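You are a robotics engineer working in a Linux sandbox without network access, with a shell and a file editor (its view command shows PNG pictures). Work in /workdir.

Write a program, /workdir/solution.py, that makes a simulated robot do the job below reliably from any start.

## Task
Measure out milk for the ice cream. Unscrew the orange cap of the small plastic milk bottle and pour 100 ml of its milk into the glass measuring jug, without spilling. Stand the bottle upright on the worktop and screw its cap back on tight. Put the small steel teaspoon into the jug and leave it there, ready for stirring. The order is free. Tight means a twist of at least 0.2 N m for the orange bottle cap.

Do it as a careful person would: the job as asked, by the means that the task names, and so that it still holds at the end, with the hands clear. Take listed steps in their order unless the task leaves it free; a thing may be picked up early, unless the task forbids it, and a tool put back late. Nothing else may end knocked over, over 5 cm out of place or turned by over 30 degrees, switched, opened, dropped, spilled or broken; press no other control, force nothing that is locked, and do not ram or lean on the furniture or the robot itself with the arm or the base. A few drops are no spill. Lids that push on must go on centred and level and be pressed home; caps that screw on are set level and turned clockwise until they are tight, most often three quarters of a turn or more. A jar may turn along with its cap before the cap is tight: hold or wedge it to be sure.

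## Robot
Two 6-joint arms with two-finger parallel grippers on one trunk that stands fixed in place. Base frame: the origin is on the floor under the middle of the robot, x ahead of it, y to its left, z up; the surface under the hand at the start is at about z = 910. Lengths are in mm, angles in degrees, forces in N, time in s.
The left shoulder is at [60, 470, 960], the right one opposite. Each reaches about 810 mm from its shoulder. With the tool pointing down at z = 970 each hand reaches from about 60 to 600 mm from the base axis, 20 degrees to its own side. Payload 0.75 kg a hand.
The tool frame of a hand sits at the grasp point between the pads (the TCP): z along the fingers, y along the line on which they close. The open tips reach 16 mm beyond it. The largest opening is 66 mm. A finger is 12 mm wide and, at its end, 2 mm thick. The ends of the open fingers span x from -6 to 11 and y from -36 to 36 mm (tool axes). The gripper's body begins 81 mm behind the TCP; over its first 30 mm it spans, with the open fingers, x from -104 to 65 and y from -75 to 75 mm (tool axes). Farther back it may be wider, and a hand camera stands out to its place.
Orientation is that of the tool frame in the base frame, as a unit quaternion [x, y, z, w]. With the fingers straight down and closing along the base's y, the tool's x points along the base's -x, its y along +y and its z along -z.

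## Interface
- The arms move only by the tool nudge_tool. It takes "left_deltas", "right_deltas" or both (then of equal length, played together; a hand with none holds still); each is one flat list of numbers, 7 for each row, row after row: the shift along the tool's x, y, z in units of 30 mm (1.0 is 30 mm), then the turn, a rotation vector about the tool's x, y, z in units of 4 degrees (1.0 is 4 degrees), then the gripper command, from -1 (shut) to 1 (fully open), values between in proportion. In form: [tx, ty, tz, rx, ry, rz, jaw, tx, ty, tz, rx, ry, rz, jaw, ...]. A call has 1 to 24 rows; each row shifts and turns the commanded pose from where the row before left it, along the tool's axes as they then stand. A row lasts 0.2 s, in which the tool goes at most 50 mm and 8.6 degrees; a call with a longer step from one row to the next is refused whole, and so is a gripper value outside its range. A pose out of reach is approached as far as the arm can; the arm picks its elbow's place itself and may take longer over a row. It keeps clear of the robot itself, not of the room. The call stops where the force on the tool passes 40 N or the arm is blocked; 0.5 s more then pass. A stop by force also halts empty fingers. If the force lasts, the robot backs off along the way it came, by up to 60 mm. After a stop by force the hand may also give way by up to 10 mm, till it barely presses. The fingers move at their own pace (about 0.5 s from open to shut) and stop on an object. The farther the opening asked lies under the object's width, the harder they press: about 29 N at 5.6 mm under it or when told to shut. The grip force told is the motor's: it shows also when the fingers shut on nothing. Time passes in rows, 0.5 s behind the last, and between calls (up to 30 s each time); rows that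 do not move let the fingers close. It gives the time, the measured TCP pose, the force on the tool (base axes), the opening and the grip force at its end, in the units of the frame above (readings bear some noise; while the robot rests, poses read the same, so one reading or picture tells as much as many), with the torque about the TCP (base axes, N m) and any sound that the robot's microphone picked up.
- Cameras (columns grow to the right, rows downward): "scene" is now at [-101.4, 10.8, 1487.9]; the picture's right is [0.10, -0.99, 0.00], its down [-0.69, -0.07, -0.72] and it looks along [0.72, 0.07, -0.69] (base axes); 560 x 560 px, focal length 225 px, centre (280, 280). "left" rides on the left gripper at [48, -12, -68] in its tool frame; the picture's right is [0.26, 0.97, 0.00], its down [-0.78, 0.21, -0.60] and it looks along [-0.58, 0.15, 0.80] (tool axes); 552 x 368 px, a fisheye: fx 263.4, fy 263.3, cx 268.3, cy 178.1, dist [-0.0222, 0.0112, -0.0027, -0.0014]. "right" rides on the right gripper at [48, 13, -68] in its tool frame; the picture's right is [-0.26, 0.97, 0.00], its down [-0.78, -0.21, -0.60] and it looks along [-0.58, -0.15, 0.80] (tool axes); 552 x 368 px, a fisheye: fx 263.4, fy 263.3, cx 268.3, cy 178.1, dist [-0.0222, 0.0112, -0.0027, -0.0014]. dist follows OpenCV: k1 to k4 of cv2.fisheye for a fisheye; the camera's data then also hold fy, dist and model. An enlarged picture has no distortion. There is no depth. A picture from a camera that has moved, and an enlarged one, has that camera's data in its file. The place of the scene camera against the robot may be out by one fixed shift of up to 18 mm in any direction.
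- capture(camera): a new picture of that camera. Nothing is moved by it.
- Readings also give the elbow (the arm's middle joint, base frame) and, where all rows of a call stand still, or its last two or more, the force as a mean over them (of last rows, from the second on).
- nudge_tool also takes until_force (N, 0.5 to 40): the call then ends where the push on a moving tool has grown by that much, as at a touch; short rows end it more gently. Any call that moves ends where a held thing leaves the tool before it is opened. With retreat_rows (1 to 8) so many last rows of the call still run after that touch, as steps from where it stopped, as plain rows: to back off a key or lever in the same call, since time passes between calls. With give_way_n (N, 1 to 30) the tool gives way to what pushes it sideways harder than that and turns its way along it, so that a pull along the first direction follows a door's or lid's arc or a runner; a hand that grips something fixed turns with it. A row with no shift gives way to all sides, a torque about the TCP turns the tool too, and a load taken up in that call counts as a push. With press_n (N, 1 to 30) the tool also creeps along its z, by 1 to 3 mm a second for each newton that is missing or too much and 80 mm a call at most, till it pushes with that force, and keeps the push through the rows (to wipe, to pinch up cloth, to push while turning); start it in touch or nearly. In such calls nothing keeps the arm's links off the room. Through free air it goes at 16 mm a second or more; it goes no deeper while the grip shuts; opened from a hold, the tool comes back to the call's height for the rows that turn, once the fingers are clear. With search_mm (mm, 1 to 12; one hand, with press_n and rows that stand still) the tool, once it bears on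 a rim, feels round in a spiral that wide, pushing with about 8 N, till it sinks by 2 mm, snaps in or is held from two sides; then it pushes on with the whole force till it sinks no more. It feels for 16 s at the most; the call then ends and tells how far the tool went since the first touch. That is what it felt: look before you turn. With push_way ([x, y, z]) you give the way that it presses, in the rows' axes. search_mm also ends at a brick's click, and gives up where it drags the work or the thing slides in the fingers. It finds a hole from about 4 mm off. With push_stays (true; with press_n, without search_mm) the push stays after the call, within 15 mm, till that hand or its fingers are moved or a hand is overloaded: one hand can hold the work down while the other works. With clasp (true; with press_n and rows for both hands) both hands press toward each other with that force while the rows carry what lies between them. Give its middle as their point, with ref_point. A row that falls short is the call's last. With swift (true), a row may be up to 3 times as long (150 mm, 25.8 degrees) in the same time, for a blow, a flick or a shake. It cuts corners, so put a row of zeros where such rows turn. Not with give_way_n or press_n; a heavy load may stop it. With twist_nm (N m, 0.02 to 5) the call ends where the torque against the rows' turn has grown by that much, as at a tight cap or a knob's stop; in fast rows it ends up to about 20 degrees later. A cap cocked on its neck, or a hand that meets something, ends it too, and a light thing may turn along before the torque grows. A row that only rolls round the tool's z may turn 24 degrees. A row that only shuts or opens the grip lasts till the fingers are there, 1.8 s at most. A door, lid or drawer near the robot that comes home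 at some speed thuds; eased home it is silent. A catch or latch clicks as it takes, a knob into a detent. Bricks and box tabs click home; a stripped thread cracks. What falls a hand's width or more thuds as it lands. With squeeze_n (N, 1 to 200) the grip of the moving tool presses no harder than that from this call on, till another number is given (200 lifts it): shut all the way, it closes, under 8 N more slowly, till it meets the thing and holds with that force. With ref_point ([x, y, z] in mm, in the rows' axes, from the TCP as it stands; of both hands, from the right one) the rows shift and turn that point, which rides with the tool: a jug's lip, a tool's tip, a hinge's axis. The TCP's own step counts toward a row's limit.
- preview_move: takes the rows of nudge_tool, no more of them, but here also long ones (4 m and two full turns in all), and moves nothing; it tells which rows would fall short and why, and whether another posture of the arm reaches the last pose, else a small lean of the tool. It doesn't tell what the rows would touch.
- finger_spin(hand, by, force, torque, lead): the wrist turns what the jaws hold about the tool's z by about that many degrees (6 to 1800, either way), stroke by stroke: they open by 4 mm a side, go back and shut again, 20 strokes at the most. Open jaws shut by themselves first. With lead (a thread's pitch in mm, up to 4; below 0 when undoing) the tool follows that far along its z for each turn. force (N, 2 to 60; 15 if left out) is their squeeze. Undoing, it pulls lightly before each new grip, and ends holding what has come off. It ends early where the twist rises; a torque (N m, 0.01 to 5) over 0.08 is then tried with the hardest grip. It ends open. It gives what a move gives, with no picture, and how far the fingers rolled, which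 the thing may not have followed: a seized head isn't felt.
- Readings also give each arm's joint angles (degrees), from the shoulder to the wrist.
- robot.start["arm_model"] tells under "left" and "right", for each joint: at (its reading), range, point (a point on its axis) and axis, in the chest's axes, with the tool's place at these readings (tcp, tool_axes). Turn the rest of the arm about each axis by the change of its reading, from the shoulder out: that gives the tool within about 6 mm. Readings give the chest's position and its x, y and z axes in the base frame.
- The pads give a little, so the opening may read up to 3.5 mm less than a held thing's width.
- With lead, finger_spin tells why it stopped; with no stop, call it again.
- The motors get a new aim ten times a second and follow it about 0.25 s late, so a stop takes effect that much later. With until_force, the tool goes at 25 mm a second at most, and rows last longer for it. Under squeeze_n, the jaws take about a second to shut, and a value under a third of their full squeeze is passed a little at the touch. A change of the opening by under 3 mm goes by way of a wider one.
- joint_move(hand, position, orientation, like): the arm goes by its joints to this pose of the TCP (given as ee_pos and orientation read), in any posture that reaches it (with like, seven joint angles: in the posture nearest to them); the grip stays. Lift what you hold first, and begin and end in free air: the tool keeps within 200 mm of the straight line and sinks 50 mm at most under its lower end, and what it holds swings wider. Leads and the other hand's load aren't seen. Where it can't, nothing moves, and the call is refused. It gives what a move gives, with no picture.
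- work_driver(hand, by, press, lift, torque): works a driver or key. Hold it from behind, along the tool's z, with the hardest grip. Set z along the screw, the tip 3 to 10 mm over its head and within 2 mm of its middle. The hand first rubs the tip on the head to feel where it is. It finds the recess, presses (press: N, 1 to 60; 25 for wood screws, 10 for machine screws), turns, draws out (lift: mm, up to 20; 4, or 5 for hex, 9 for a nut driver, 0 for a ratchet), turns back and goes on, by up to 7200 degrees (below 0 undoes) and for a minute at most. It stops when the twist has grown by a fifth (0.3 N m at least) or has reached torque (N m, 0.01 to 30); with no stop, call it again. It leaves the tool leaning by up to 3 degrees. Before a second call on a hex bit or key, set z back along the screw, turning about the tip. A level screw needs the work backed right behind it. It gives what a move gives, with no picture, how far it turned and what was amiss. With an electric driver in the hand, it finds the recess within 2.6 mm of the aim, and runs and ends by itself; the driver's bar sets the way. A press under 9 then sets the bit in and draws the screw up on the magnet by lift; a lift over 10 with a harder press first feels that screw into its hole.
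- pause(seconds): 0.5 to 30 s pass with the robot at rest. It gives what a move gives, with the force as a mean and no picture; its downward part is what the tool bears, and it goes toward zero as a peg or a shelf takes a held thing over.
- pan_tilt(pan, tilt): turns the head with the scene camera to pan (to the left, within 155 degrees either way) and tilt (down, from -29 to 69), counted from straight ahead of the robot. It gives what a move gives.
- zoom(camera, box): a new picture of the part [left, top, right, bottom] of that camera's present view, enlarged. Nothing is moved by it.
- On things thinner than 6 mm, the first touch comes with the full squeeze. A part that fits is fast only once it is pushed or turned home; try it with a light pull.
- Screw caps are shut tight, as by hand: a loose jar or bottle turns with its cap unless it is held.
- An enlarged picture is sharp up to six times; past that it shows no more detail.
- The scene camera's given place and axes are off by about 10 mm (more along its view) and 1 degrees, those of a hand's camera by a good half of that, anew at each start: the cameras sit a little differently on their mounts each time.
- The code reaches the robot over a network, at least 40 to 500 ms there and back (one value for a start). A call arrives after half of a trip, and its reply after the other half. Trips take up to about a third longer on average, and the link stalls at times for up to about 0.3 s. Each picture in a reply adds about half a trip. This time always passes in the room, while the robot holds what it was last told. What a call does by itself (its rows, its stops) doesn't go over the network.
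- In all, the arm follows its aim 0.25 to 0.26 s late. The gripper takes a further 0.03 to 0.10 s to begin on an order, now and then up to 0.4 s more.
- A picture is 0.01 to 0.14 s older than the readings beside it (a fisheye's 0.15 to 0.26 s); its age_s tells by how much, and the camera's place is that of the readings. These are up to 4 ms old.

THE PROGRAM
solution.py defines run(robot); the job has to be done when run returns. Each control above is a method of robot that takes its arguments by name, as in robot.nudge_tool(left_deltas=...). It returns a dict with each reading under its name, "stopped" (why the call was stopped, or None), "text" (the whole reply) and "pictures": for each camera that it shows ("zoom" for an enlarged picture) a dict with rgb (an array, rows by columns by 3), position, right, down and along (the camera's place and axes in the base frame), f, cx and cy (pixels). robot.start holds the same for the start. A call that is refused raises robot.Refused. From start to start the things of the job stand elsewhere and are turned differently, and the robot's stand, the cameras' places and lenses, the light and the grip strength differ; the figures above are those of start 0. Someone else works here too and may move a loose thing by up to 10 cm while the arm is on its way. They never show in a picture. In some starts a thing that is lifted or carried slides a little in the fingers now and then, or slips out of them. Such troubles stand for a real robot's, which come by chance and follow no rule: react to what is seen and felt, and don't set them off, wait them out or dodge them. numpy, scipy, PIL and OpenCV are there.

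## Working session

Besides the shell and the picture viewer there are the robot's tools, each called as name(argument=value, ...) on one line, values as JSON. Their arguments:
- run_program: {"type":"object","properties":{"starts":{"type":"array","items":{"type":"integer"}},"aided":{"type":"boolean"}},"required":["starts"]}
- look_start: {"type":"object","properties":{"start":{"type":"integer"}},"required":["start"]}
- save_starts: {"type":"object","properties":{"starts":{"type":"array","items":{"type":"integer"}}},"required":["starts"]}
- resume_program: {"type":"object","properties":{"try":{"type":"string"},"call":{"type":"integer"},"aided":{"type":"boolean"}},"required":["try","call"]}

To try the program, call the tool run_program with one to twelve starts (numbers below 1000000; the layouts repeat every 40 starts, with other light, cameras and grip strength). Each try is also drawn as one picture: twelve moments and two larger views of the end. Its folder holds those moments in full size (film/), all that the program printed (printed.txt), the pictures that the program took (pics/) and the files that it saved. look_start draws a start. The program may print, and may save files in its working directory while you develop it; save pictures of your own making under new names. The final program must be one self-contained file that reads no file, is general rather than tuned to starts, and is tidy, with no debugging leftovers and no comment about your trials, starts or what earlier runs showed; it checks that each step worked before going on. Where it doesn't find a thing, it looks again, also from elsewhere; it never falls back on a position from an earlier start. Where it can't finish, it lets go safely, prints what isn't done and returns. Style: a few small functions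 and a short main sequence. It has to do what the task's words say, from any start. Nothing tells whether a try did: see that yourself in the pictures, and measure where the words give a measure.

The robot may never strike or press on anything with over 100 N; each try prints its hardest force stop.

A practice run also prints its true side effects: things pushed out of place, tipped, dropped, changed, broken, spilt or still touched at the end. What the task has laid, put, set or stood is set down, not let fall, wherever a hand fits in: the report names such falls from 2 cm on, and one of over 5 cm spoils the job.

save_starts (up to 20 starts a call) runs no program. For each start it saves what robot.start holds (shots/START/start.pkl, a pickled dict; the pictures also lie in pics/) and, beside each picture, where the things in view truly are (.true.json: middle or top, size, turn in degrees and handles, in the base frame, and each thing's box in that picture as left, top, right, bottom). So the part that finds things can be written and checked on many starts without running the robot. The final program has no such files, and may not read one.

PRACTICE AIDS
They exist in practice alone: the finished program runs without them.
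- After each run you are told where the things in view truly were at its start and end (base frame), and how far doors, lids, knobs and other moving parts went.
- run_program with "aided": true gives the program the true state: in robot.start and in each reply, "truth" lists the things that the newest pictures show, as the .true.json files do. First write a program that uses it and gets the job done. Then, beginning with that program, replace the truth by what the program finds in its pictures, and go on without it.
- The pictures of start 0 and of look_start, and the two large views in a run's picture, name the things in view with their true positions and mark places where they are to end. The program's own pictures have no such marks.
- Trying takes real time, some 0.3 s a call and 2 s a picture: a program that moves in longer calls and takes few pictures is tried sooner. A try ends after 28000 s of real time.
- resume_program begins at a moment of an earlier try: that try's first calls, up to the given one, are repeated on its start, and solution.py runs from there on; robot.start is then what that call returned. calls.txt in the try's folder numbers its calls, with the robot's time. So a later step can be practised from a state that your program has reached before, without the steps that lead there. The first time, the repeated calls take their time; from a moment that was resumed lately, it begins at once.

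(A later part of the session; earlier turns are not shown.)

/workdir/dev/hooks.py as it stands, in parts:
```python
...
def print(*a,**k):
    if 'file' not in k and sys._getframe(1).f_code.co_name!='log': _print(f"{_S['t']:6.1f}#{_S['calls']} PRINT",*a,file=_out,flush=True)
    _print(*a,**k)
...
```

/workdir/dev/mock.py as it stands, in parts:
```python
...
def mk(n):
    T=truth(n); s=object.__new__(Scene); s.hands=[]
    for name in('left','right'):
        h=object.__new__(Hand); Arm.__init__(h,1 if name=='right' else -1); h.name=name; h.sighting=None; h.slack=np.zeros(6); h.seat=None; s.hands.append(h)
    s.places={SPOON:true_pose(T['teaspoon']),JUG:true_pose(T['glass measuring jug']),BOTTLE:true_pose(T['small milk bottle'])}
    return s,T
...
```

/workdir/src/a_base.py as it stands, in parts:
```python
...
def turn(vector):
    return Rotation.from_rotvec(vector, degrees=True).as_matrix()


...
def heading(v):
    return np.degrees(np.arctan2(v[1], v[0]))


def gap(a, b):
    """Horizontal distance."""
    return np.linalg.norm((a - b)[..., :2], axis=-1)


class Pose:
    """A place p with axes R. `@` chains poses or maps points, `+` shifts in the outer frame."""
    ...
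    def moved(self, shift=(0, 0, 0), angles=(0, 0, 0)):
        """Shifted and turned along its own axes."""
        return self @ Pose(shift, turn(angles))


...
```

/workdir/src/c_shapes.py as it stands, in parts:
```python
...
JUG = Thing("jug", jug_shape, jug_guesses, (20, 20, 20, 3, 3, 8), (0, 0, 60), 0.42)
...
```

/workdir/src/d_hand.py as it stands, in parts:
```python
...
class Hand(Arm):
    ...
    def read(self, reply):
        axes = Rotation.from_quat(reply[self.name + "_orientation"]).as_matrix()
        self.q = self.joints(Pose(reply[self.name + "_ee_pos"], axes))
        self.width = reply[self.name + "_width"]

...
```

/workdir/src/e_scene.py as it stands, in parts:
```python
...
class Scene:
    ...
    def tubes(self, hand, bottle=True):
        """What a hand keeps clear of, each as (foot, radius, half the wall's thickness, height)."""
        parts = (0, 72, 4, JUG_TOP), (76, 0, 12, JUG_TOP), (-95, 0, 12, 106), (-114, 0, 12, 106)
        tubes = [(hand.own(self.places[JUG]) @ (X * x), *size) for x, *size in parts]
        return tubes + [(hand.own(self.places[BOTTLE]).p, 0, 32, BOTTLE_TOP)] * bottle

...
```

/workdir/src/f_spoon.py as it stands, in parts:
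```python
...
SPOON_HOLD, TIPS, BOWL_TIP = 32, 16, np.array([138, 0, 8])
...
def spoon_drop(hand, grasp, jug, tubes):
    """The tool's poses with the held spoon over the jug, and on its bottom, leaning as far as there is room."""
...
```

run_program(starts=[4015,11041,133,150,171,189,186,146,127,125,9030,7026], aided=true)

```text
start 4015: the program ran to its end; ended at 150 s after 92 calls; force stops 0; side effects: none; picture: runs/067_start4015/film.png
truly, at the start (base frame, mm): small milk bottle middle [630.0, -294.0, 1000.0], turned -89.0 degrees; glass measuring jug middle [606.0, -120.0, 968.0], turned -111.0 degrees; quartz worktop top [680.0, -190.0, 910.0], turned -90.0 degrees; teaspoon middle [414.0, 29.0, 917.0], turned -163.0 degrees; orange bottle cap middle [630.0, -294.0, 1085.0], turned -89.0 degrees; kitchen scale tare button middle [574.0, 630.0, 929.0], slid to -0.0 (shut 0.0, open 2.0); steel pot middle [711.0, 316.0, 1000.0], turned -64.0 degrees; top left drawer unit drawer middle [522.0, 472.0, 779.0], slid to 0.0 (shut 0.0, open 475.0); black pot trivet middle [670.0, 400.0, 919.0], turned -90.0 degrees
truly, at the end (base frame, mm): small milk bottle middle [630.0, -294.0, 1000.0], turned -89.0 degrees; glass measuring jug middle [606.0, -120.0, 968.0], turned -111.0 degrees; quartz worktop top [680.0, -190.0, 910.0], turned -90.0 degrees; teaspoon middle [603.0, -144.0, 957.0], turned -176.0 degrees; orange bottle cap middle [630.0, -294.0, 1085.0], turned -89.0 degrees; steel pot middle [711.0, 316.0, 1000.0], turned -64.0 degrees; top left drawer unit drawer middle [522.0, 472.0, 779.0], slid to 0.0 (shut 0.0, open 475.0)
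truly, parts that move: kitchen scale tare button slides from 0 (shut) to 2 (open) mm: -0 at the start, -0 to -0 on the way, -0 at the end; top left drawer unit drawer slides from 0 (shut) to 475 (open) mm: 0 at the start, 0 to 0 on the way, 0 at the end; left base cupboard door turns from 0 (shut) to 108 (open) degrees: 0 at the start, 0 to 0 on the way, 0 at the end
  126 q [ 41.  14.  63.   1. 105. 152.]
  127 raw False [ 41.  13.  64.   1. 104. 171.]
  128 raw True [ 40.  13.  63.   2. 104. 175.]
  129 raw True [ 40.  13.  63.   2. 104. 175.]
  135 parked [-4.8 -6.2  4.5] [ 1.5 -0.7 -0.6]
  141 q [ 41.  15.  62.   2. 105. 153.] [-2.7 10.3 -9. ]
  144 wrap None [ 41.  15.  63.   2. 105. 174.] [-3.6  9.5 -9.3]
  150 parked [-3.3 -1.2 -0.1] [ 1.5 -0.3  0.4]
Not done: pour the milk; screw the cap back on.

start 11041: the program ran to its end; ended at 170 s after 95 calls; force stops 0; side effects: none; picture: runs/067_start11041/film.png
truly, at the start (base frame, mm): small milk bottle middle [538.0, -357.0, 1000.0], turned 29.0 degrees; glass measuring jug middle [589.0, -43.0, 968.0], turned -93.0 degrees; teaspoon middle [406.0, 71.0, 917.0], turned 154.0 degrees; orange bottle cap middle [538.0, -357.0, 1085.0], turned 29.0 degrees; steel pot middle [661.0, 416.0, 1000.0], turned -64.0 degrees; black pot trivet middle [620.0, 500.0, 919.0], turned -90.0 degrees; top left drawer unit drawer middle [472.0, 572.0, 779.0], slid to 0.0 (shut 0.0, open 475.0); short wooden spoon middle [610.0, 662.0, 918.0], turned 0.0 degrees
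truly, at the end (base frame, mm): small milk bottle middle [538.0, -357.0, 1000.0], turned 29.0 degrees; glass measuring jug middle [589.0, -43.0, 968.0], turned -93.0 degrees; teaspoon middle [593.0, -63.0, 957.0], turned -163.0 degrees; orange bottle cap middle [538.0, -357.0, 1085.0], turned 29.0 degrees; steel pot middle [661.0, 416.0, 1000.0], turned -64.0 degrees; black pot trivet middle [620.0, 500.0, 919.0], turned -90.0 degrees; top left drawer unit drawer middle [472.0, 572.0, 779.0], slid to 0.0 (shut 0.0, open 475.0)
truly, parts that move: top left drawer unit drawer slides from 0 (shut) to 475 (open) mm: 0 at the start, 0 to 0 on the way, 0 at the end; left base cupboard door turns from 0 (shut) to 108 (open) degrees: 0 at the start, 0 to 0 on the way, 0 at the end
  145 q [ 40.  13.  63.  -1. 104. 150.]
  146 raw False [ 40.  13.  63.  -1. 104. 169.]
  147 raw True [ 40.  13.  63.  -1. 104. 175.]
  148 raw True [ 40.  13.  63.  -1. 104. 175.]
  154 parked [-3.3 -2.5  2.6] [ 1.7 -0.5 -0.6]
  160 q [ 41.  15.  63.  -1. 105. 151.] [-4.8 11.2 -7. ]
  163 wrap None [ 42.  15.  62.  -1. 104. 174.] [-5.1 12.  -7.1]
  170 parked [-2.2  2.4 -0.3] [ 1.7 -0.1  0.8]
Not done: pour the milk; screw the cap back on.

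start 133: the program ran to its end; ended at 98 s after 59 calls; force stops 0; side effects: none; picture: runs/067_start133/film.png
truly, at the start (base frame, mm): small milk bottle middle [490.0, -119.0, 1000.0], turned -40.0 degrees; glass measuring jug middle [613.0, 58.0, 968.0], turned -104.0 degrees; quartz worktop top [630.0, -40.0, 910.0], turned -90.0 degrees; teaspoon middle [438.0, 11.0, 917.0], turned 45.0 degrees; steel pot middle [661.0, 466.0, 1000.0], turned -64.0 degrees; orange bottle cap middle [490.0, -119.0, 1085.0], turned -40.0 degrees; top left drawer unit drawer middle [472.0, 622.0, 779.0], slid to 0.0 (shut 0.0, open 475.0)
truly, at the end (base frame, mm): small milk bottle middle [490.0, -119.0, 1000.0], turned -40.0 degrees; glass measuring jug middle [607.0, 61.0, 968.0], turned -105.0 degrees; quartz worktop top [630.0, -40.0, 910.0], turned -90.0 degrees; teaspoon middle [603.0, 32.0, 958.0], turned 128.0 degrees; steel pot middle [661.0, 466.0, 1000.0], turned -64.0 degrees; orange bottle cap middle [490.0, -119.0, 1085.0], turned -40.0 degrees; top left drawer unit drawer middle [472.0, 622.0, 779.0], slid to 0.0 (shut 0.0, open 475.0)
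truly, parts that move: top left drawer unit drawer slides from 0 (shut) to 475 (open) mm: 0 at the start, 0 to 0 on the way, 0 at the end
   74 q [ 41.  13.  63.  -0. 104. 150.]
   75 raw False [ 41.  13.  63.  -0. 104. 170.]
   76 raw True [ 40.  13.  63.  -0. 104. 175.]
   77 raw True [ 40.  13.  63.  -0. 104. 175.]
   83 parked [-2.3 -5.2  0.5] [ 1.4 -0.3 -0.8]
   88 q [ 41.  14.  62.   0. 104. 152.] [-4.   8.9 -6.2]
   91 wrap None [ 42.  14.  63.  -0. 104. 174.] [-4.7  9.1 -6. ]
   98 parked [-2.5 -0.2 -2.6] [ 1.4 -0.3  0.2]
Not done: pour the milk; screw the cap back on.

start 150: the program ran to its end; ended at 146 s after 92 calls; force stops 0; side effects: none; picture: runs/067_start150/film.png
truly, at the start (base frame, mm): small milk bottle middle [608.0, -240.0, 1000.0], turned 154.0 degrees; glass measuring jug middle [626.0, -13.0, 968.0], turned -97.0 degrees; quartz worktop top [630.0, -140.0, 910.0], turned -90.0 degrees; teaspoon middle [448.0, 68.0, 917.0], turned -100.0 degrees; kitchen scale tare button middle [524.0, 680.0, 929.0], slid to -0.0 (shut 0.0, open 2.0); steel pot middle [661.0, 366.0, 1000.0], turned -64.0 degrees; orange bottle cap middle [608.0, -240.0, 1085.0], turned 154.0 degrees; top left drawer unit drawer middle [472.0, 522.0, 779.0], slid to 0.0 (shut 0.0, open 475.0); short wooden spoon middle [610.0, 612.0, 918.0], turned 0.0 degrees
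truly, at the end (base frame, mm): small milk bottle middle [608.0, -240.0, 1000.0], turned 154.0 degrees; glass measuring jug middle [626.0, -13.0, 968.0], turned -97.0 degrees; quartz worktop top [630.0, -140.0, 910.0], turned -90.0 degrees; teaspoon middle [629.0, -37.0, 957.0], turned -162.0 degrees; steel pot middle [661.0, 366.0, 1000.0], turned -64.0 degrees; orange bottle cap middle [608.0, -240.0, 1085.0], turned 154.0 degrees; black pot trivet middle [620.0, 450.0, 919.0], turned -90.0 degrees; top left drawer unit drawer middle [472.0, 522.0, 779.0], slid to 0.0 (shut 0.0, open 475.0); short wooden spoon middle [610.0, 612.0, 918.0], turned 0.0 degrees
truly, parts that move: kitchen scale tare button slides from 0 (shut) to 2 (open) mm: -0 at the start, -0 to -0 on the way, -0 at the end; top left drawer unit drawer slides from 0 (shut) to 475 (open) mm: 0 at the start, 0 to 0 on the way, 0 at the end; left base cupboard door turns from 0 (shut) to 108 (open) degrees: 0 at the start, 0 to 0 on the way, 0 at the end
  122 q [ 40.  13.  62.   4. 104. 153.]
  124 raw False [ 40.  13.  62.   4. 103. 172.]
  124 raw True [ 40.  13.  62.   5. 103. 175.]
  125 raw True [ 40.  13.  63.   5. 103. 175.]
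  131 parked [-2.1 -7.9  2.9] [ 1.4 -0.4 -0.8]
  137 q [ 41.  14.  62.   5. 104. 154.] [-3.6  7.9 -4.7]
  140 wrap None [ 41.  14.  63.   5. 103. 174.] [-4.   7.5 -4.9]
  146 parked [-2.4 -2.5  1.8] [ 1.2 -0.3 -0. ]
Not done: pour the milk; screw the cap back on.

start 171: the program ran to its end; ended at 101 s after 58 calls; force stops 0; side effects: none; picture: runs/067_start171/film.png
truly, at the start (base frame, mm): small milk bottle middle [544.0, -32.0, 1000.0], turned -158.0 degrees; glass measuring jug middle [566.0, 158.0, 968.0], turned 43.0 degrees; quartz worktop top [630.0, 60.0, 910.0], turned -90.0 degrees; teaspoon middle [375.0, 187.0, 917.0], turned -112.0 degrees; steel pot middle [661.0, 566.0, 1000.0], turned -64.0 degrees; black pot trivet middle [620.0, 650.0, 919.0], turned -90.0 degrees; top right drawer unit drawer middle [472.0, -606.0, 779.0], slid to 0.0 (shut 0.0, open 475.0)
truly, at the end (base frame, mm): small milk bottle middle [544.0, -32.0, 1000.0], turned -158.0 degrees; glass measuring jug middle [566.0, 158.0, 968.0], turned 43.0 degrees; quartz worktop top [630.0, 60.0, 910.0], turned -90.0 degrees; teaspoon middle [589.0, 170.0, 957.0], turned 132.0 degrees; steel pot middle [661.0, 566.0, 1000.0], turned -64.0 degrees; black pot trivet middle [620.0, 650.0, 919.0], turned -90.0 degrees; top right drawer unit drawer middle [472.0, -606.0, 779.0], slid to 0.0 (shut 0.0, open 475.0)
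truly, parts that move: top right drawer unit drawer slides from 0 (shut) to 475 (open) mm: 0 at the start, 0 to 0 on the way, 0 at the end; left base cupboard door turns from 0 (shut) to 108 (open) degrees: 0 at the start, 0 to 0 on the way, 0 at the end
   77 q [ 40.  14.  62.  -0. 105. 150.]
   78 raw False [ 41.  13.  63.  -0. 104. 170.]
   79 raw True [ 40.  13.  63.  -0. 104. 175.]
   80 raw True [ 40.  13.  63.  -0. 104. 175.]
   86 parked [-4.3 -3.   3.1] [ 2.1 -0.3 -0.3]
   92 q [ 42.  14.  63.   1. 104. 152.] [-6.7 13.6 -7.1]
   95 wrap None [ 42.  14.  63.   1. 104. 174.] [-7.1 13.2 -7.3]
  101 parked [-2.8  0.1  0.9] [ 2.1 -0.1  0.1]
Not done: pour the milk; screw the cap back on.

start 189: the program ran to its end; ended at 105 s after 62 calls; force stops 0; side effects: none; picture: runs/067_start189/film.png
truly, at the start (base frame, mm): small milk bottle middle [533.0, -95.0, 1000.0], turned -76.0 degrees; glass measuring jug middle [572.0, 207.0, 968.0], turned -49.0 degrees; quartz worktop top [630.0, 160.0, 910.0], turned -90.0 degrees; teaspoon middle [339.0, 243.0, 917.0], turned -139.0 degrees; top right drawer unit drawer middle [472.0, -506.0, 779.0], slid to 0.0 (shut 0.0, open 475.0); orange bottle cap middle [533.0, -95.0, 1085.0], turned -76.0 degrees
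truly, at the end (base frame, mm): small milk bottle middle [533.0, -95.0, 1000.0], turned -76.0 degrees; glass measuring jug middle [572.0, 207.0, 968.0], turned -49.0 degrees; quartz worktop top [630.0, 160.0, 910.0], turned -90.0 degrees; teaspoon middle [594.0, 189.0, 957.0], turned 175.0 degrees; top right drawer unit drawer middle [472.0, -506.0, 779.0], slid to 0.0 (shut 0.0, open 475.0); orange bottle cap middle [533.0, -95.0, 1085.0], turned -76.0 degrees
truly, parts that move: top right drawer unit drawer slides from 0 (shut) to 475 (open) mm: 0 at the start, 0 to 0 on the way, 0 at the end; left base cupboard door turns from 0 (shut) to 108 (open) degrees: 0 at the start, 0 to 0 on the way, 0 at the end
   80 q [ 41.  13.  63.  -1. 104. 150.]
   81 raw False [ 41.  13.  63.  -1. 104. 170.]
   82 raw True [ 40.  13.  63.  -1. 104. 175.]
   83 raw True [ 40.  13.  63.  -1. 104. 175.]
   90 parked [-3.4 -2.2  1.1] [ 2.7 -0.3  0.2]
   95 q [ 41.  15.  62.   1. 104. 152.] [-6.7 12.5 -7.2]
   98 wrap None [ 42.  14.  63.   1. 104. 174.] [-7.3 12.5 -8. ]
  105 parked [-3.4  1.3 -0.8] [ 2.4 -0.2  0.3]
Not done: pour the milk; screw the cap back on.

start 186: the program ran to its end; ended at 197 s after 117 calls; force stops 0; side effects: none; picture: runs/067_start186/film.png
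truly, at the start (base frame, mm): small milk bottle middle [414.0, -201.0, 1000.0], turned -76.0 degrees; glass measuring jug middle [580.0, -64.0, 968.0], turned 11.0 degrees; quartz worktop top [630.0, -40.0, 910.0], turned -90.0 degrees; teaspoon middle [377.0, 169.0, 917.0], turned -104.0 degrees; orange bottle cap middle [414.0, -201.0, 1085.0], turned -76.0 degrees; steel pot middle [661.0, 466.0, 1000.0], turned -64.0 degrees; black pot trivet middle [620.0, 550.0, 919.0], turned -90.0 degrees; top left drawer unit drawer middle [472.0, 622.0, 779.0], slid to 0.0 (shut 0.0, open 475.0); kitchen scale tare button middle [524.0, 780.0, 929.0], slid to -0.0 (shut 0.0, open 2.0)
truly, at the end (base frame, mm): small milk bottle middle [417.0, -203.0, 1000.0], turned -84.0 degrees; glass measuring jug middle [580.0, -64.0, 968.0], turned 11.0 degrees; quartz worktop top [630.0, -40.0, 910.0], turned -90.0 degrees; teaspoon middle [606.0, -54.0, 957.0], turned -125.0 degrees; orange bottle cap middle [417.0, -203.0, 1085.0], turned -84.0 degrees; steel pot middle [661.0, 466.0, 1000.0], turned -64.0 degrees; top left drawer unit drawer middle [472.0, 622.0, 779.0], slid to 0.0 (shut 0.0, open 475.0)
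truly, parts that move: top left drawer unit drawer slides from 0 (shut) to 475 (open) mm: 0 at the start, 0 to 0 on the way, 0 at the end; kitchen scale tare button slides from 0 (shut) to 2 (open) mm: -0 at the start, -0 to -0 on the way, -0 at the end; left base cupboard door turns from 0 (shut) to 108 (open) degrees: 0 at the start, 0 to 0 on the way, 0 at the end
  105 STOPPED stopped in row 7 (right hand): the held thing left the tool; the commanded pose is now the measured one
Trying again, as the right hand lost its hold.
  172 q [ 40.  14.  62.  -8. 107. 146.]
  174 raw False [ 41.  14.  63.  -8. 106. 166.]
  175 raw True [ 41.  14.  63.  -8. 106. 175.]
  176 raw True [ 40.  14.  63.  -8. 106. 175.]
  182 parked [-4.  -4.3 -0.5] [ 1.1 -0.2 -0.8]
  188 q [ 42.  13.  64.  -8. 105. 148.] [-7.5  7.8  4.5]
  191 wrap None [ 42.  13.  64.  -8. 105. 174.] [-8.2  7.4  5.2]
  197 parked [ 0.7 -1.3 -4.8] [1.2 0.7 0.5]
Not done: pour the milk; screw the cap back on.

start 146: the program ran to its end; ended at 159 s after 96 calls; force stops 0; side effects: none; picture: runs/067_start146/film.png
truly, at the start (base frame, mm): small milk bottle middle [414.0, -201.0, 1000.0], turned -76.0 degrees; glass measuring jug middle [580.0, -64.0, 968.0], turned 11.0 degrees; quartz worktop top [630.0, -40.0, 910.0], turned -90.0 degrees; teaspoon middle [377.0, 169.0, 917.0], turned -104.0 degrees; orange bottle cap middle [414.0, -201.0, 1085.0], turned -76.0 degrees; steel pot middle [661.0, 466.0, 1000.0], turned -64.0 degrees; black pot trivet middle [620.0, 550.0, 919.0], turned -90.0 degrees; top left drawer unit drawer middle [472.0, 622.0, 779.0], slid to 0.0 (shut 0.0, open 475.0)
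truly, at the end (base frame, mm): small milk bottle middle [414.0, -202.0, 1000.0], turned -77.0 degrees; glass measuring jug middle [580.0, -64.0, 968.0], turned 11.0 degrees; quartz worktop top [630.0, -40.0, 910.0], turned -90.0 degrees; teaspoon middle [606.0, -54.0, 957.0], turned -124.0 degrees; orange bottle cap middle [414.0, -202.0, 1085.0], turned -77.0 degrees; steel pot middle [661.0, 466.0, 1000.0], turned -64.0 degrees; black pot trivet middle [620.0, 550.0, 919.0], turned -90.0 degrees; top left drawer unit drawer middle [472.0, 622.0, 779.0], slid to 0.0 (shut 0.0, open 475.0)
truly, parts that move: top left drawer unit drawer slides from 0 (shut) to 475 (open) mm: 0 at the start, 0 to 0 on the way, 0 at the end; left base cupboard door turns from 0 (shut) to 108 (open) degrees: 0 at the start, 0 to 0 on the way, 0 at the end
  135 q [ 41.  14.  62.  -7. 106. 147.]
  136 raw False [ 41.  13.  64.  -8. 105. 166.]
  137 raw True [ 41.  13.  64.  -8. 105. 175.]
  138 raw True [ 40.  13.  64.  -7. 105. 175.]
  144 parked [-1.3 -5.2 -3.5] [ 0.5  0.4 -0.7]
  149 q [ 41.  14.  63.  -8. 106. 148.] [-4.8  7.   5.2]
  152 wrap None [ 41.  14.  63.  -8. 106. 173.] [-4.7  6.5  5.7]
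  159 parked [ 0.9 -2.1 -3.9] [ 0.3  0.6 -0.1]
Not done: pour the milk; screw the cap back on.

start 127: the program ran to its end; ended at 143 s after 89 calls; force stops 0; side effects: none; picture: runs/067_start127/film.png
truly, at the start (base frame, mm): small milk bottle middle [611.0, -198.0, 1000.0], turned -82.0 degrees; glass measuring jug middle [618.0, 79.0, 968.0], turned 84.0 degrees; quartz worktop top [630.0, 60.0, 910.0], turned -90.0 degrees; teaspoon middle [419.0, 202.0, 917.0], turned 110.0 degrees; steel pot middle [661.0, 566.0, 1000.0], turned -64.0 degrees; orange bottle cap middle [611.0, -198.0, 1085.0], turned -82.0 degrees; black pot trivet middle [620.0, 650.0, 919.0], turned -90.0 degrees; top right drawer unit drawer middle [472.0, -606.0, 779.0], slid to 0.0 (shut 0.0, open 475.0)
truly, at the end (base frame, mm): small milk bottle middle [611.0, -198.0, 1000.0], turned -82.0 degrees; glass measuring jug middle [618.0, 79.0, 968.0], turned 84.0 degrees; quartz worktop top [630.0, 60.0, 910.0], turned -90.0 degrees; teaspoon middle [620.0, 92.0, 958.0], turned 137.0 degrees; steel pot middle [661.0, 566.0, 1000.0], turned -64.0 degrees; orange bottle cap middle [611.0, -198.0, 1085.0], turned -82.0 degrees; black pot trivet middle [620.0, 650.0, 919.0], turned -90.0 degrees; top right drawer unit drawer middle [472.0, -606.0, 779.0], slid to 0.0 (shut 0.0, open 475.0)
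truly, parts that move: top right drawer unit drawer slides from 0 (shut) to 475 (open) mm: 0 at the start, 0 to 0 on the way, 0 at the end; left base cupboard door turns from 0 (shut) to 108 (open) degrees: 0 at the start, 0 to 0 on the way, 0 at the end
   53 STOPPED stopped in row 3 (left hand): the held thing left the tool; the commanded pose is now the measured one
Trying again, as the left hand lost its hold.
  118 q [ 41.  14.  62.  -0. 104. 150.]
  120 raw False [ 41.  13.  63.  -0. 104. 170.]
  120 raw True [ 41.  13.  63.  -0. 104. 175.]
  121 raw True [ 40.  13.  63.  -0. 104. 175.]
  128 parked [-2.5 -6.   3.1] [ 1.8 -0.9 -0.3]
  133 q [ 42.  14.  63.   0. 104. 152.] [-6.3  9.6 -9.2]
  136 wrap None [ 42.  14.  64.   0. 103. 173.] [ -6.9   9.9 -10.2]
  143 parked [-2.3 -2.6  2.7] [ 1.5 -0.3  0.2]
Not done: pour the milk; screw the cap back on.

start 125: the program ran to its end; ended at 104 s after 60 calls; force stops 0; side effects: none; picture: runs/067_start125/film.png
truly, at the start (base frame, mm): small milk bottle middle [520.0, -85.0, 1000.0], turned 115.0 degrees; glass measuring jug middle [610.0, 139.0, 968.0], turned 93.0 degrees; quartz worktop top [630.0, 60.0, 910.0], turned -90.0 degrees; teaspoon middle [458.0, 82.0, 917.0], turned -97.0 degrees; steel pot middle [661.0, 566.0, 1000.0], turned -64.0 degrees; black pot trivet middle [620.0, 650.0, 919.0], turned -90.0 degrees; top right drawer unit drawer middle [472.0, -606.0, 779.0], slid to 0.0 (shut 0.0, open 475.0)
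truly, at the end (base frame, mm): small milk bottle middle [520.0, -85.0, 1000.0], turned 115.0 degrees; glass measuring jug middle [610.0, 139.0, 968.0], turned 93.0 degrees; quartz worktop top [630.0, 60.0, 910.0], turned -90.0 degrees; teaspoon middle [613.0, 159.0, 958.0], turned 130.0 degrees; steel pot middle [661.0, 566.0, 1000.0], turned -64.0 degrees; black pot trivet middle [620.0, 650.0, 919.0], turned -90.0 degrees; top right drawer unit drawer middle [472.0, -606.0, 779.0], slid to 0.0 (shut 0.0, open 475.0)
truly, parts that move: top right drawer unit drawer slides from 0 (shut) to 475 (open) mm: 0 at the start, 0 to 0 on the way, 0 at the end
   79 q [ 40.  14.  62.  -0. 104. 150.]
   80 raw False [ 40.  13.  63.  -1. 104. 170.]
   82 raw True [ 40.  13.  63.  -0. 104. 175.]
   82 raw True [ 40.  13.  63.  -0. 104. 175.]
   89 parked [-2.8 -4.3  3.4] [ 1.8 -0.7 -0.2]
   94 q [ 42.  14.  63.   1. 104. 152.] [-7.3 12.9 -7.6]
   97 wrap None [ 42.  14.  63.   1. 104. 174.] [-7.7 12.  -7.2]
  104 parked [-1.9 -0.7  0.5] [ 1.8 -0.5  0.1]
Not done: pour the milk; screw the cap back on.

start 9030: the program ran to its end; ended at 498 s after 316 calls; force stops 0; side effects: none; picture: runs/067_start9030/film.png
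truly, at the start (base frame, mm): small milk bottle middle [608.0, -240.0, 1000.0], turned 154.0 degrees; glass measuring jug middle [626.0, -13.0, 968.0], turned -97.0 degrees; quartz worktop top [630.0, -140.0, 910.0], turned -90.0 degrees; teaspoon middle [448.0, 68.0, 917.0], turned -100.0 degrees; kitchen scale tare button middle [524.0, 680.0, 929.0], slid to -0.0 (shut 0.0, open 2.0); steel pot middle [661.0, 366.0, 1000.0], turned -64.0 degrees; orange bottle cap middle [608.0, -240.0, 1085.0], turned 154.0 degrees; top left drawer unit drawer middle [472.0, 522.0, 779.0], slid to 0.0 (shut 0.0, open 475.0); short wooden spoon middle [610.0, 612.0, 918.0], turned 0.0 degrees
truly, at the end (base frame, mm): small milk bottle middle [608.0, -240.0, 1000.0], turned 154.0 degrees; glass measuring jug middle [626.0, -13.0, 968.0], turned -97.0 degrees; quartz worktop top [630.0, -140.0, 910.0], turned -90.0 degrees; teaspoon middle [412.0, -39.0, 918.0], turned 33.0 degrees; steel pot middle [661.0, 366.0, 1000.0], turned -64.0 degrees; orange bottle cap middle [608.0, -240.0, 1085.0], turned 154.0 degrees; black pot trivet middle [620.0, 450.0, 919.0], turned -90.0 degrees; top left drawer unit drawer middle [472.0, 522.0, 779.0], slid to 0.0 (shut 0.0, open 475.0); short wooden spoon middle [610.0, 612.0, 918.0], turned 0.0 degrees
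truly, parts that move: kitchen scale tare button slides from 0 (shut) to 2 (open) mm: -0 at the start, -0 to -0 on the way, -0 at the end; top left drawer unit drawer slides from 0 (shut) to 475 (open) mm: 0 at the start, 0 to 0 on the way, 0 at the end; left base cupboard door turns from 0 (shut) to 108 (open) degrees: 0 at the start, 0 to 0 on the way, 0 at the end
Trying again, as no hand can take the teaspoon to the jug.
Trying again, as no hand can take the teaspoon to the jug.
Trying again, as no hand can take the teaspoon to the jug.
  455 STOPPED stopped in row 1 (left hand): the held thing left the tool; the commanded pose is now the measured one
Giving up, as the teaspoon was not in the fingers.
  473 q [ 41.  13.  63.  -1. 103. 150.]
  474 raw False [ 41.  13.  63.  -1. 103. 170.]
  475 raw True [ 41.  13.  63.  -0. 103. 175.]
  476 raw True [ 40.  13.  63.  -0. 103. 175.]
  483 parked [-2.  -5.5  1.8] [ 1.9 -0.5  0. ]
  488 q [ 42.  15.  62.   1. 104. 152.] [-6.2 13.9 -5. ]
  492 wrap None [ 42.  14.  63.   1. 104. 173.] [-8.2 11.9 -5.3]
  498 parked [-2.7  0.5 -3. ] [1.9 0.  0.5]
Not done: put the teaspoon into the jug; pour the milk; screw the cap back on.

start 7026: the program ran to its end; ended at 193 s after 122 calls; force stops 0; side effects: none; picture: runs/067_start7026/film.png
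truly, at the start (base frame, mm): small milk bottle middle [414.0, -201.0, 1000.0], turned -76.0 degrees; glass measuring jug middle [580.0, -64.0, 968.0], turned 11.0 degrees; quartz worktop top [630.0, -40.0, 910.0], turned -90.0 degrees; teaspoon middle [377.0, 169.0, 917.0], turned -104.0 degrees; orange bottle cap middle [414.0, -201.0, 1085.0], turned -76.0 degrees; steel pot middle [661.0, 466.0, 1000.0], turned -64.0 degrees; black pot trivet middle [620.0, 550.0, 919.0], turned -90.0 degrees; top left drawer unit drawer middle [472.0, 622.0, 779.0], slid to 0.0 (shut 0.0, open 475.0)
truly, at the end (base frame, mm): small milk bottle middle [414.0, -202.0, 1000.0], turned -77.0 degrees; glass measuring jug middle [580.0, -64.0, 968.0], turned 12.0 degrees; quartz worktop top [630.0, -40.0, 910.0], turned -90.0 degrees; teaspoon middle [603.0, -53.0, 957.0], turned -102.0 degrees; orange bottle cap middle [414.0, -202.0, 1085.0], turned -77.0 degrees; steel pot middle [661.0, 466.0, 1000.0], turned -64.0 degrees; black pot trivet middle [620.0, 550.0, 919.0], turned -90.0 degrees; top left drawer unit drawer middle [472.0, 622.0, 779.0], slid to 0.0 (shut 0.0, open 475.0)
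truly, parts that move: top left drawer unit drawer slides from 0 (shut) to 475 (open) mm: 0 at the start, 0 to 0 on the way, 0 at the end; left base cupboard door turns from 0 (shut) to 108 (open) degrees: 0 at the start, 0 to 0 on the way, 0 at the end
   43 STOPPED stopped in row 1 (left hand): the held thing left the tool; the commanded pose is now the measured one
Trying again, as the teaspoon was not in the fingers.
  169 q [ 40.  14.  65.  -7. 105. 146.]
  170 raw False [ 40.  13.  65.  -7. 105. 165.]
  171 raw True [ 40.  13.  65.  -7. 105. 175.]
  172 raw True [ 40.  13.  65.  -7. 105. 175.]
  178 parked [ 0.  -6.4  1.4] [ 1.5 -0.9 -0.8]
  184 q [ 41.  14.  62.  -8. 106. 148.] [-4.   8.4  5.1]
  187 wrap None [ 41.  13.  64.  -8. 106. 174.] [-5.4  6.4  5.4]
  193 parked [ 1.2 -1.6 -7.7] [ 1.4  1.  -0.1]
Not done: pour the milk; screw the cap back on.
```

```bash
cd /workdir; grep -E "find teaspoon|track|touch|grip|PRINT|STOP" runs/067_start9030/log.txt | cut -c1-190 | sed 's/  */ /g' | head -90
```

```text
 5.2#14 find teaspoon 0.71 [472.9 151.4 904.8] r[ -0.2 0.1 -98.5] aspoon:[448.0, 68.0, 917.0],-100.0,0
 30.9#21 find teaspoon 0.81 [464.9 141.6 913.1] r[ -0.3 -0.1 -101.5] aspoon:[448.0, 68.0, 917.0],-100.0,0
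 34.0#23 track 0.69 [468.4 141.4 914.5] r[ -0.6 -0.3 -101.6] d [ 3.6 -0.1 1.4] aspoon:[448.0, 68.0, 917.0],-100.0,0
 41.7#30 l touch True [0.7 0. 4.9]
 44.1#32 l grip -1 6.9
 61.0#41 l touch True [-3.7 0.6 5.3]
 62.5#42 l grip -0.2 26.2
 70.0#48 find teaspoon 0.83 [333.1 -15. 913.6] r[ 0.2 -0.5 23. ] aspoon:[391.0, -1.0, 917.0],23.0,0
 80.7#52 find teaspoon 0.78 [336.3 -20. 910.4] r[-0.1 -0.1 20.8] aspoon:[391.0, -1.0, 917.0],23.0,0
 84.1#54 track 0.62 [339.8 -17.9 910.3] r[-0.2 -0.2 20.5] d [ 3.5 2.1 -0.1] aspoon:[391.0, -1.0, 917.0],23.0,0
 90.0#59 l touch True [ 1.5 -0.9 7.6]
 92.5#61 l grip -1 6.6
 106.2#71 l touch True [ 4. -0.6 6.6]
 107.7#72 l grip -0.2 25.4
 115.5#78 find teaspoon 0.84 [339.5 -16.5 913.4] r[ 0.2 -0.5 23.7] aspoon:[397.0, -1.0, 917.0],23.0,0
 125.9#82 find teaspoon 0.75 [345.2 -20.7 907.7] r[-0.1 -0. 21.4] aspoon:[397.0, -1.0, 917.0],23.0,0
 129.2#84 track 0.55 [345.9 -19.4 909.7] r[-0.2 -0.3 21.2] d [0.7 1.3 2. ] aspoon:[397.0, -1.0, 917.0],23.0,0
 135.1#89 l touch True [1.1 1.2 7.1]
 137.5#91 l grip -1 6.5
 151.2#101 l touch True [ 0.4 -2. 6. ]
 152.7#102 l grip -0.2 26.4
 154.0#103 PRINT Trying again, as no hand can take the teaspoon to the jug.
 160.8#108 find teaspoon 0.76 [336.2 -17.3 912.4] r[ 0.3 -0.5 23.2] aspoon:[394.0, -3.0, 917.0],23.0,5
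 171.2#112 find teaspoon 0.78 [341.6 -21.5 907.3] r[-0. -0.1 20.6] aspoon:[394.0, -3.0, 917.0],23.0,5
 174.5#114 track 0.6 [342. -18.9 909.7] r[ 0.1 -0.3 20.2] d [0.4 2.6 2.3] aspoon:[394.0, -3.0, 917.0],23.0,5
 179.4#118 l touch True [-0.3 1.8 7.1]
 181.8#120 l grip -1 6.9
 195.1#129 l touch True [ 2.8 -0.5 6.9]
 196.6#130 l grip -0.2 26.4
 204.7#136 find teaspoon 0.78 [340.4 -15.2 911.8] r[ 0.3 -0.6 22.8] aspoon:[398.0, -1.0, 917.0],23.0,5
 215.2#140 find teaspoon 0.77 [344.1 -19.5 908.6] r[-0. 0. 20.3] aspoon:[398.0, -1.0, 917.0],23.0,5
 218.6#142 track 0.57 [346.3 -19. 909.5] r[ 0.2 -0.2 20.8] d [2.2 0.5 0.9] aspoon:[398.0, -1.0, 917.0],23.0,5
 224.5#147 l touch True [-0. 0.9 7.4]
 226.9#149 l grip -1 6.8
 239.9#158 l touch True [ 0.4 -0.3 5.8]
 241.4#159 l grip -0.2 25.7
 249.6#165 find teaspoon 0.77 [338.2 -14.8 911.8] r[ 0.3 -0.5 22.7] aspoon:[395.0, -1.0, 917.0],23.0,5
 260.2#169 find teaspoon 0.81 [340.8 -19.6 909.4] r[ 0. -0. 20.3] aspoon:[395.0, -1.0, 917.0],23.0,5
 263.6#171 track 0.63 [344. -19. 910.3] r[ 0.2 -0.4 20.6] d [3.3 0.6 1. ] aspoon:[395.0, -1.0, 917.0],23.0,5
 269.6#176 l touch True [-0.4 0.1 7.3]
 272.1#178 l grip -1 6.8
 285.4#187 l touch True [2.2 0.4 6. ]
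 286.9#188 l grip -0.2 25.6
 288.2#189 PRINT Trying again, as no hand can take the teaspoon to the jug.
 295.0#194 find teaspoon 0.77 [339.9 -14.2 912.2] r[ 0.3 -0.6 23.1] aspoon:[397.0, 0.0, 917.0],23.0,5
 305.3#198 find teaspoon 0.78 [344.6 -18. 907.8] r[ 0. -0.1 20.7] aspoon:[397.0, 0.0, 917.0],23.0,5
 308.6#200 track 0.61 [345.6 -18.2 909.3] r[ 0.2 -0.4 21.1] d [ 1. -0.2 1.5] aspoon:[397.0, 0.0, 917.0],23.0,5
 314.5#205 l touch True [ 0.9 -0.5 7.4]
 316.9#207 l grip -1 6.7
 331.6#218 l touch True [ 0.6 -3. 6.2]
 333.1#219 l grip -0.2 26.0
 341.2#225 find teaspoon 0.85 [336.2 -18.1 914.3] r[ 0.2 -0.5 23. ] aspoon:[395.0, -4.0, 917.0],23.0,0
 351.7#229 find teaspoon 0.77 [340.4 -23.3 910. ] r[-0.1 -0.1 20.7] aspoon:[395.0, -4.0, 917.0],23.0,0
 355.1#231 track 0.59 [344.1 -20.7 910.1] r[-0.2 -0.3 20.5] d [3.7 2.6 0.1] aspoon:[395.0, -4.0, 917.0],23.0,0
 360.9#236 l touch True [-0.3 -0.7 7.5]
 363.3#238 l grip -1 6.8
 376.6#247 l touch True [ 1.3 -0.4 6.4]
 378.1#248 l grip -0.2 25.7
 386.1#254 find teaspoon 0.77 [339.9 -15.2 911.4] r[ 0.3 -0.5 23.1] aspoon:[396.0, -1.0, 917.0],23.0,5
 396.4#258 find teaspoon 0.81 [341.2 -20.2 910.4] r[ 0. -0.1 20.7] aspoon:[396.0, -1.0, 917.0],23.0,5
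 399.7#260 track 0.57 [345. -19.9 909.9] r[ 0.2 -0.3 21.2] d [ 3.8 0.4 -0.5] aspoon:[396.0, -1.0, 917.0],23.0,5
 405.6#265 l touch True [-0. 0.4 7.3]
 408.0#267 l grip -1 6.7
 421.0#276 l touch True [ 2. -0.8 6. ]
 422.5#277 l grip -0.2 25.9
 423.8#278 PRINT Trying again, as no hand can take the teaspoon to the jug.
 430.7#283 find teaspoon 0.76 [340.1 -15.6 911.6] r[ 0.3 -0.5 23.1] aspoon:[397.0, -1.0, 917.0],23.0,5
 441.2#287 find teaspoon 0.78 [342.6 -19.9 909.1] r[ 0. -0.1 20.9] aspoon:[397.0, -1.0, 917.0],23.0,5
 444.7#289 track 0.59 [345.7 -20.1 909.8] r[ 0.2 -0.5 21.1] d [ 3.1 -0.2 0.7] aspoon:[397.0, -1.0, 917.0],23.0,5
 449.7#293 l touch True [ 0.1 -0.3 7.1]
 452.1#295 l grip -1 6.7
 454.7#297 STOPPED stopped in row 1 (left hand): the held thing left the tool; the commanded pose is now the measured one
 457.8#300 l touch True [-2.9 -0.4 32.8]
 459.3#301 l grip -0.2 26.0
 460.4#302 PRINT Giving up, as the teaspoon was not in the fingers.
 498.0#316 PRINT Not done: put the teaspoon into the jug; pour the milk; screw the cap back on.
```

View /workdir/runs/067_start9030/film.png

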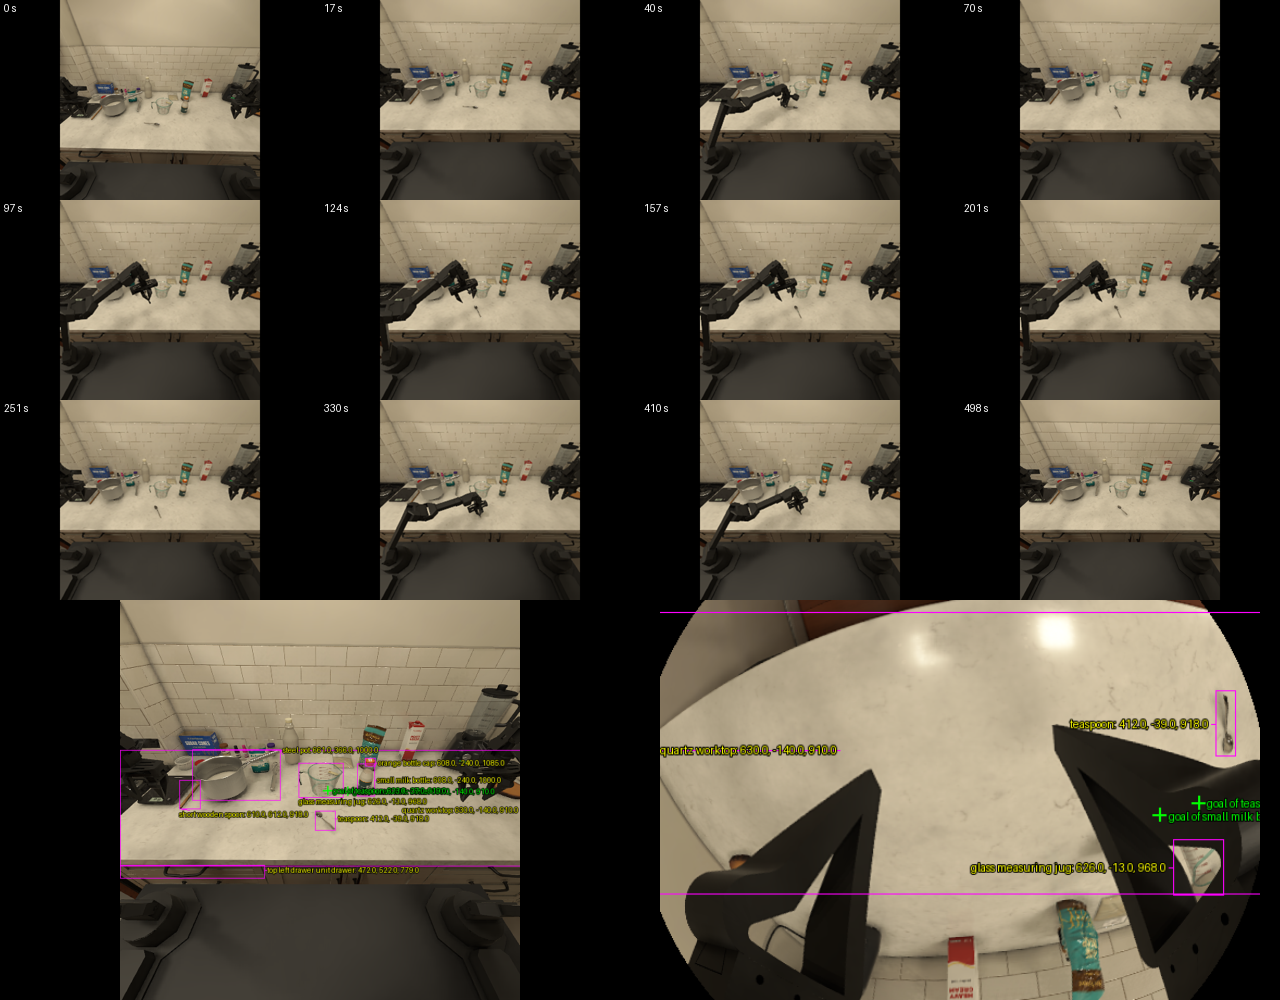

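```bash
cd /workdir; grep -E "find jug|find bottle|slack" runs/067_start9030/log.txt | head -12 | cut -c1-150 | sed 's/  */ /g'; cat > dev/sp2.py <<'E'
exec(open('/workdir/dev/mock.py').read().split("if __name__")[0])
up=Pose([SPOON_HOLD,0,TIPS],turn(Y*180))
for n in range(40):
    s,T=mk(n); J=s.places[JUG]; out=[]
    for h in s.hands:
        d=gap(h.shoulder,J.p)
        if d<790:
            out.append(f"{h.name[0]} d{d:.0f} "+' '.join(f"{spoon_drop(h,Pose(X*32,turn(Y*(180+p))).moved(-Z*TIPS),J,s.tubes(h))[0]:4.0f}" for p in(0,-8,-16,-24)))
    print(n,J.p[:2],round(heading(J.R[:,0])),' | '.join(out))
E
python3 dev/sp2.py
```

```text
 5.2#5 find jug 0.82 [634.3 -17.2 902.6] r[ 0.6 0.4 -96.2] ng jug:[626.0, -13.0, 968.0],-97.0,0
 5.2#8 find jug 0.8 [632.8 -23.2 910. ] r[ -0. -0. -96.2] ng jug:[626.0, -13.0, 968.0],-97.0,0
 5.2#11 find bottle 0.79 [ 622.4 -227.4 908.6] r[-0.1 -0.3 0.2] bottle:[608.0, -240.0, 1000.0],154.0,0
 5.2#15 find jug 0.8 [632.8 -23.2 909.9] r[ -0. -0. -96.2] ng jug:[626.0, -13.0, 968.0],-97.0,0
 23.6#17 find jug 0.61 [605.2 -39.3 901.9] r[ -3.5 2.1 -96.6] ng jug:[626.0, -13.0, 968.0],-97.0,0
 23.6#17 l slack [ 0. -0.1 -0.3 -2.4 -1.1 -1.4] [627.1 -30.9]
 23.6#18 find jug 0.8 [632.8 -23.2 910. ] r[ -0. 0. -96.3] ng jug:[626.0, -13.0, 968.0],-97.0,0
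 70.0#46 find jug 0.8 [632.9 -23.2 909.9] r[ -0. 0. -96.2] ng jug:[626.0, -13.0, 968.0],-97.0,0
 70.0#47 find bottle 0.79 [ 622.3 -227.4 908.7] r[-0.1 -0.3 0.3] bottle:[608.0, -240.0, 1000.0],154.0,0
 70.0#49 find jug 0.8 [632.8 -23.2 910. ] r[ 0. 0. -96.2] ng jug:[626.0, -13.0, 968.0],-97.0,0
 115.5#76 find jug 0.8 [632.8 -23.2 910. ] r[ -0. 0. -96.1] ng jug:[626.0, -13.0, 968.0],-97.0,0
 115.5#77 find bottle 0.79 [ 622.3 -227.5 908.6] r[-0.1 -0.3 0.5] bottle:[608.0, -240.0, 1000.0],154.0,0
0 [628.  85.] -84 l d686   11   14   13   12
1 [588. -67.] -93 l d753   -3   -6   -4    1 | r d664   11   10   11   12
2 [680. 174.] -73 l d687   11   12   13   12
3 [611. 133.] 47 l d646   10   11   13   13
4 [581. 208.] -77 l d584   11   14   13   16
5 [609. 163.] 93 l d629   10   14   13    8
6 [613.  38.] -75 l d702   11    9    7    6 | r d751   -6   -7   -2    2
7 [621. 103.] 84 l d670   10   14   13   10
8 [657. 227.] -76 l d644   11   14   13   15
9 [610. 181.] -100 l d621   11   14   13   16
10 [540. 115.] -13 l d598   11   14   13   16 | r d757   -3   -6   -4   -4
11 [584. 174.] 43 l d601   11   12   13   15
12 [627. 108.] -67 l d673   11   14   13   12
13 [607.  35.] -104 l d699   11    9    7    6 | r d744   -1   -1    0    2
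14 [600. 157.] -107 l d624   11   14   13   13
15 [ 597. -142.] -111 r d629   10   11   13   14
16 [621. 127.] -92 l d658   11   14   13   12
17 [596. 101.] 78 l d650   11   14   10    9 | r d783  -11  -10  -15  -57
18 [622. 137.] 91 l d653   10   14   13   17
19 [587. 199.] -97 l d593   11   14   13   16
20 [553.  -5.] 179 l d684   11   11    9   10 | r d678   11   11   11   12
21 [650. 141.] -5 l d675   11   14   13   12
22 [589. 237.] 175 l d578   10   14   13   16
23 [599. -70.] -103 l d763   -3   -6   -4  -15 | r d671   11   10    9   11
24 [503. 117.] 86 l d566   10   14   13   16 | r d735    5    1    0    2
25 [624.  40.] -95 l d709   11    9    7    6 | r d760   -3   -6   -4  -11
26 [604. -59.] 11 l d759   -3   -6   -4   -8 | r d681    5    9   13    9
27 [644. -58.] 92 l d787  -11  -10  -23  -57 | r d715    8    9    7    6
28 [606. -15.] -93 l d730    5    2    0    2 | r d711   10    9    7    6
29 [588. 189.] -49 l d598   11   14   13   10
30 [623. -37.] -97 l d758   -3   -6   -4   -6 | r d710   11    9    7    6
31 [553.  52.] -132 l d646   11   14   13   13 | r d718    5    6    7    6
32 [607.  43.] 97 l d694   11    9    7    6 | r d750   -3   -5    0    2
33 [607.  53.] 100 l d688   11   11   12   12 | r d756   -3   -6   -4   -4
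34 [559. -12.] 147 l d694   11    9    6    6 | r d677    9   12   10   10
35 [612. -33.] 167 l d746   -3    1    0    2 | r d704    9    9    7    6
36 [587.  55.] 12 l d671   11   14   13   12 | r d744   -1    2    0    1
37 [634.  76.] -6 l d696   11    9    7    6
38 [556.  38.] -149 l d658   11   14   12   12 | r d710   11    9    7    6
39 [566. 125.] -89 l d613   11   14   13   16 | r d781  -11  -10  -11  -57
```

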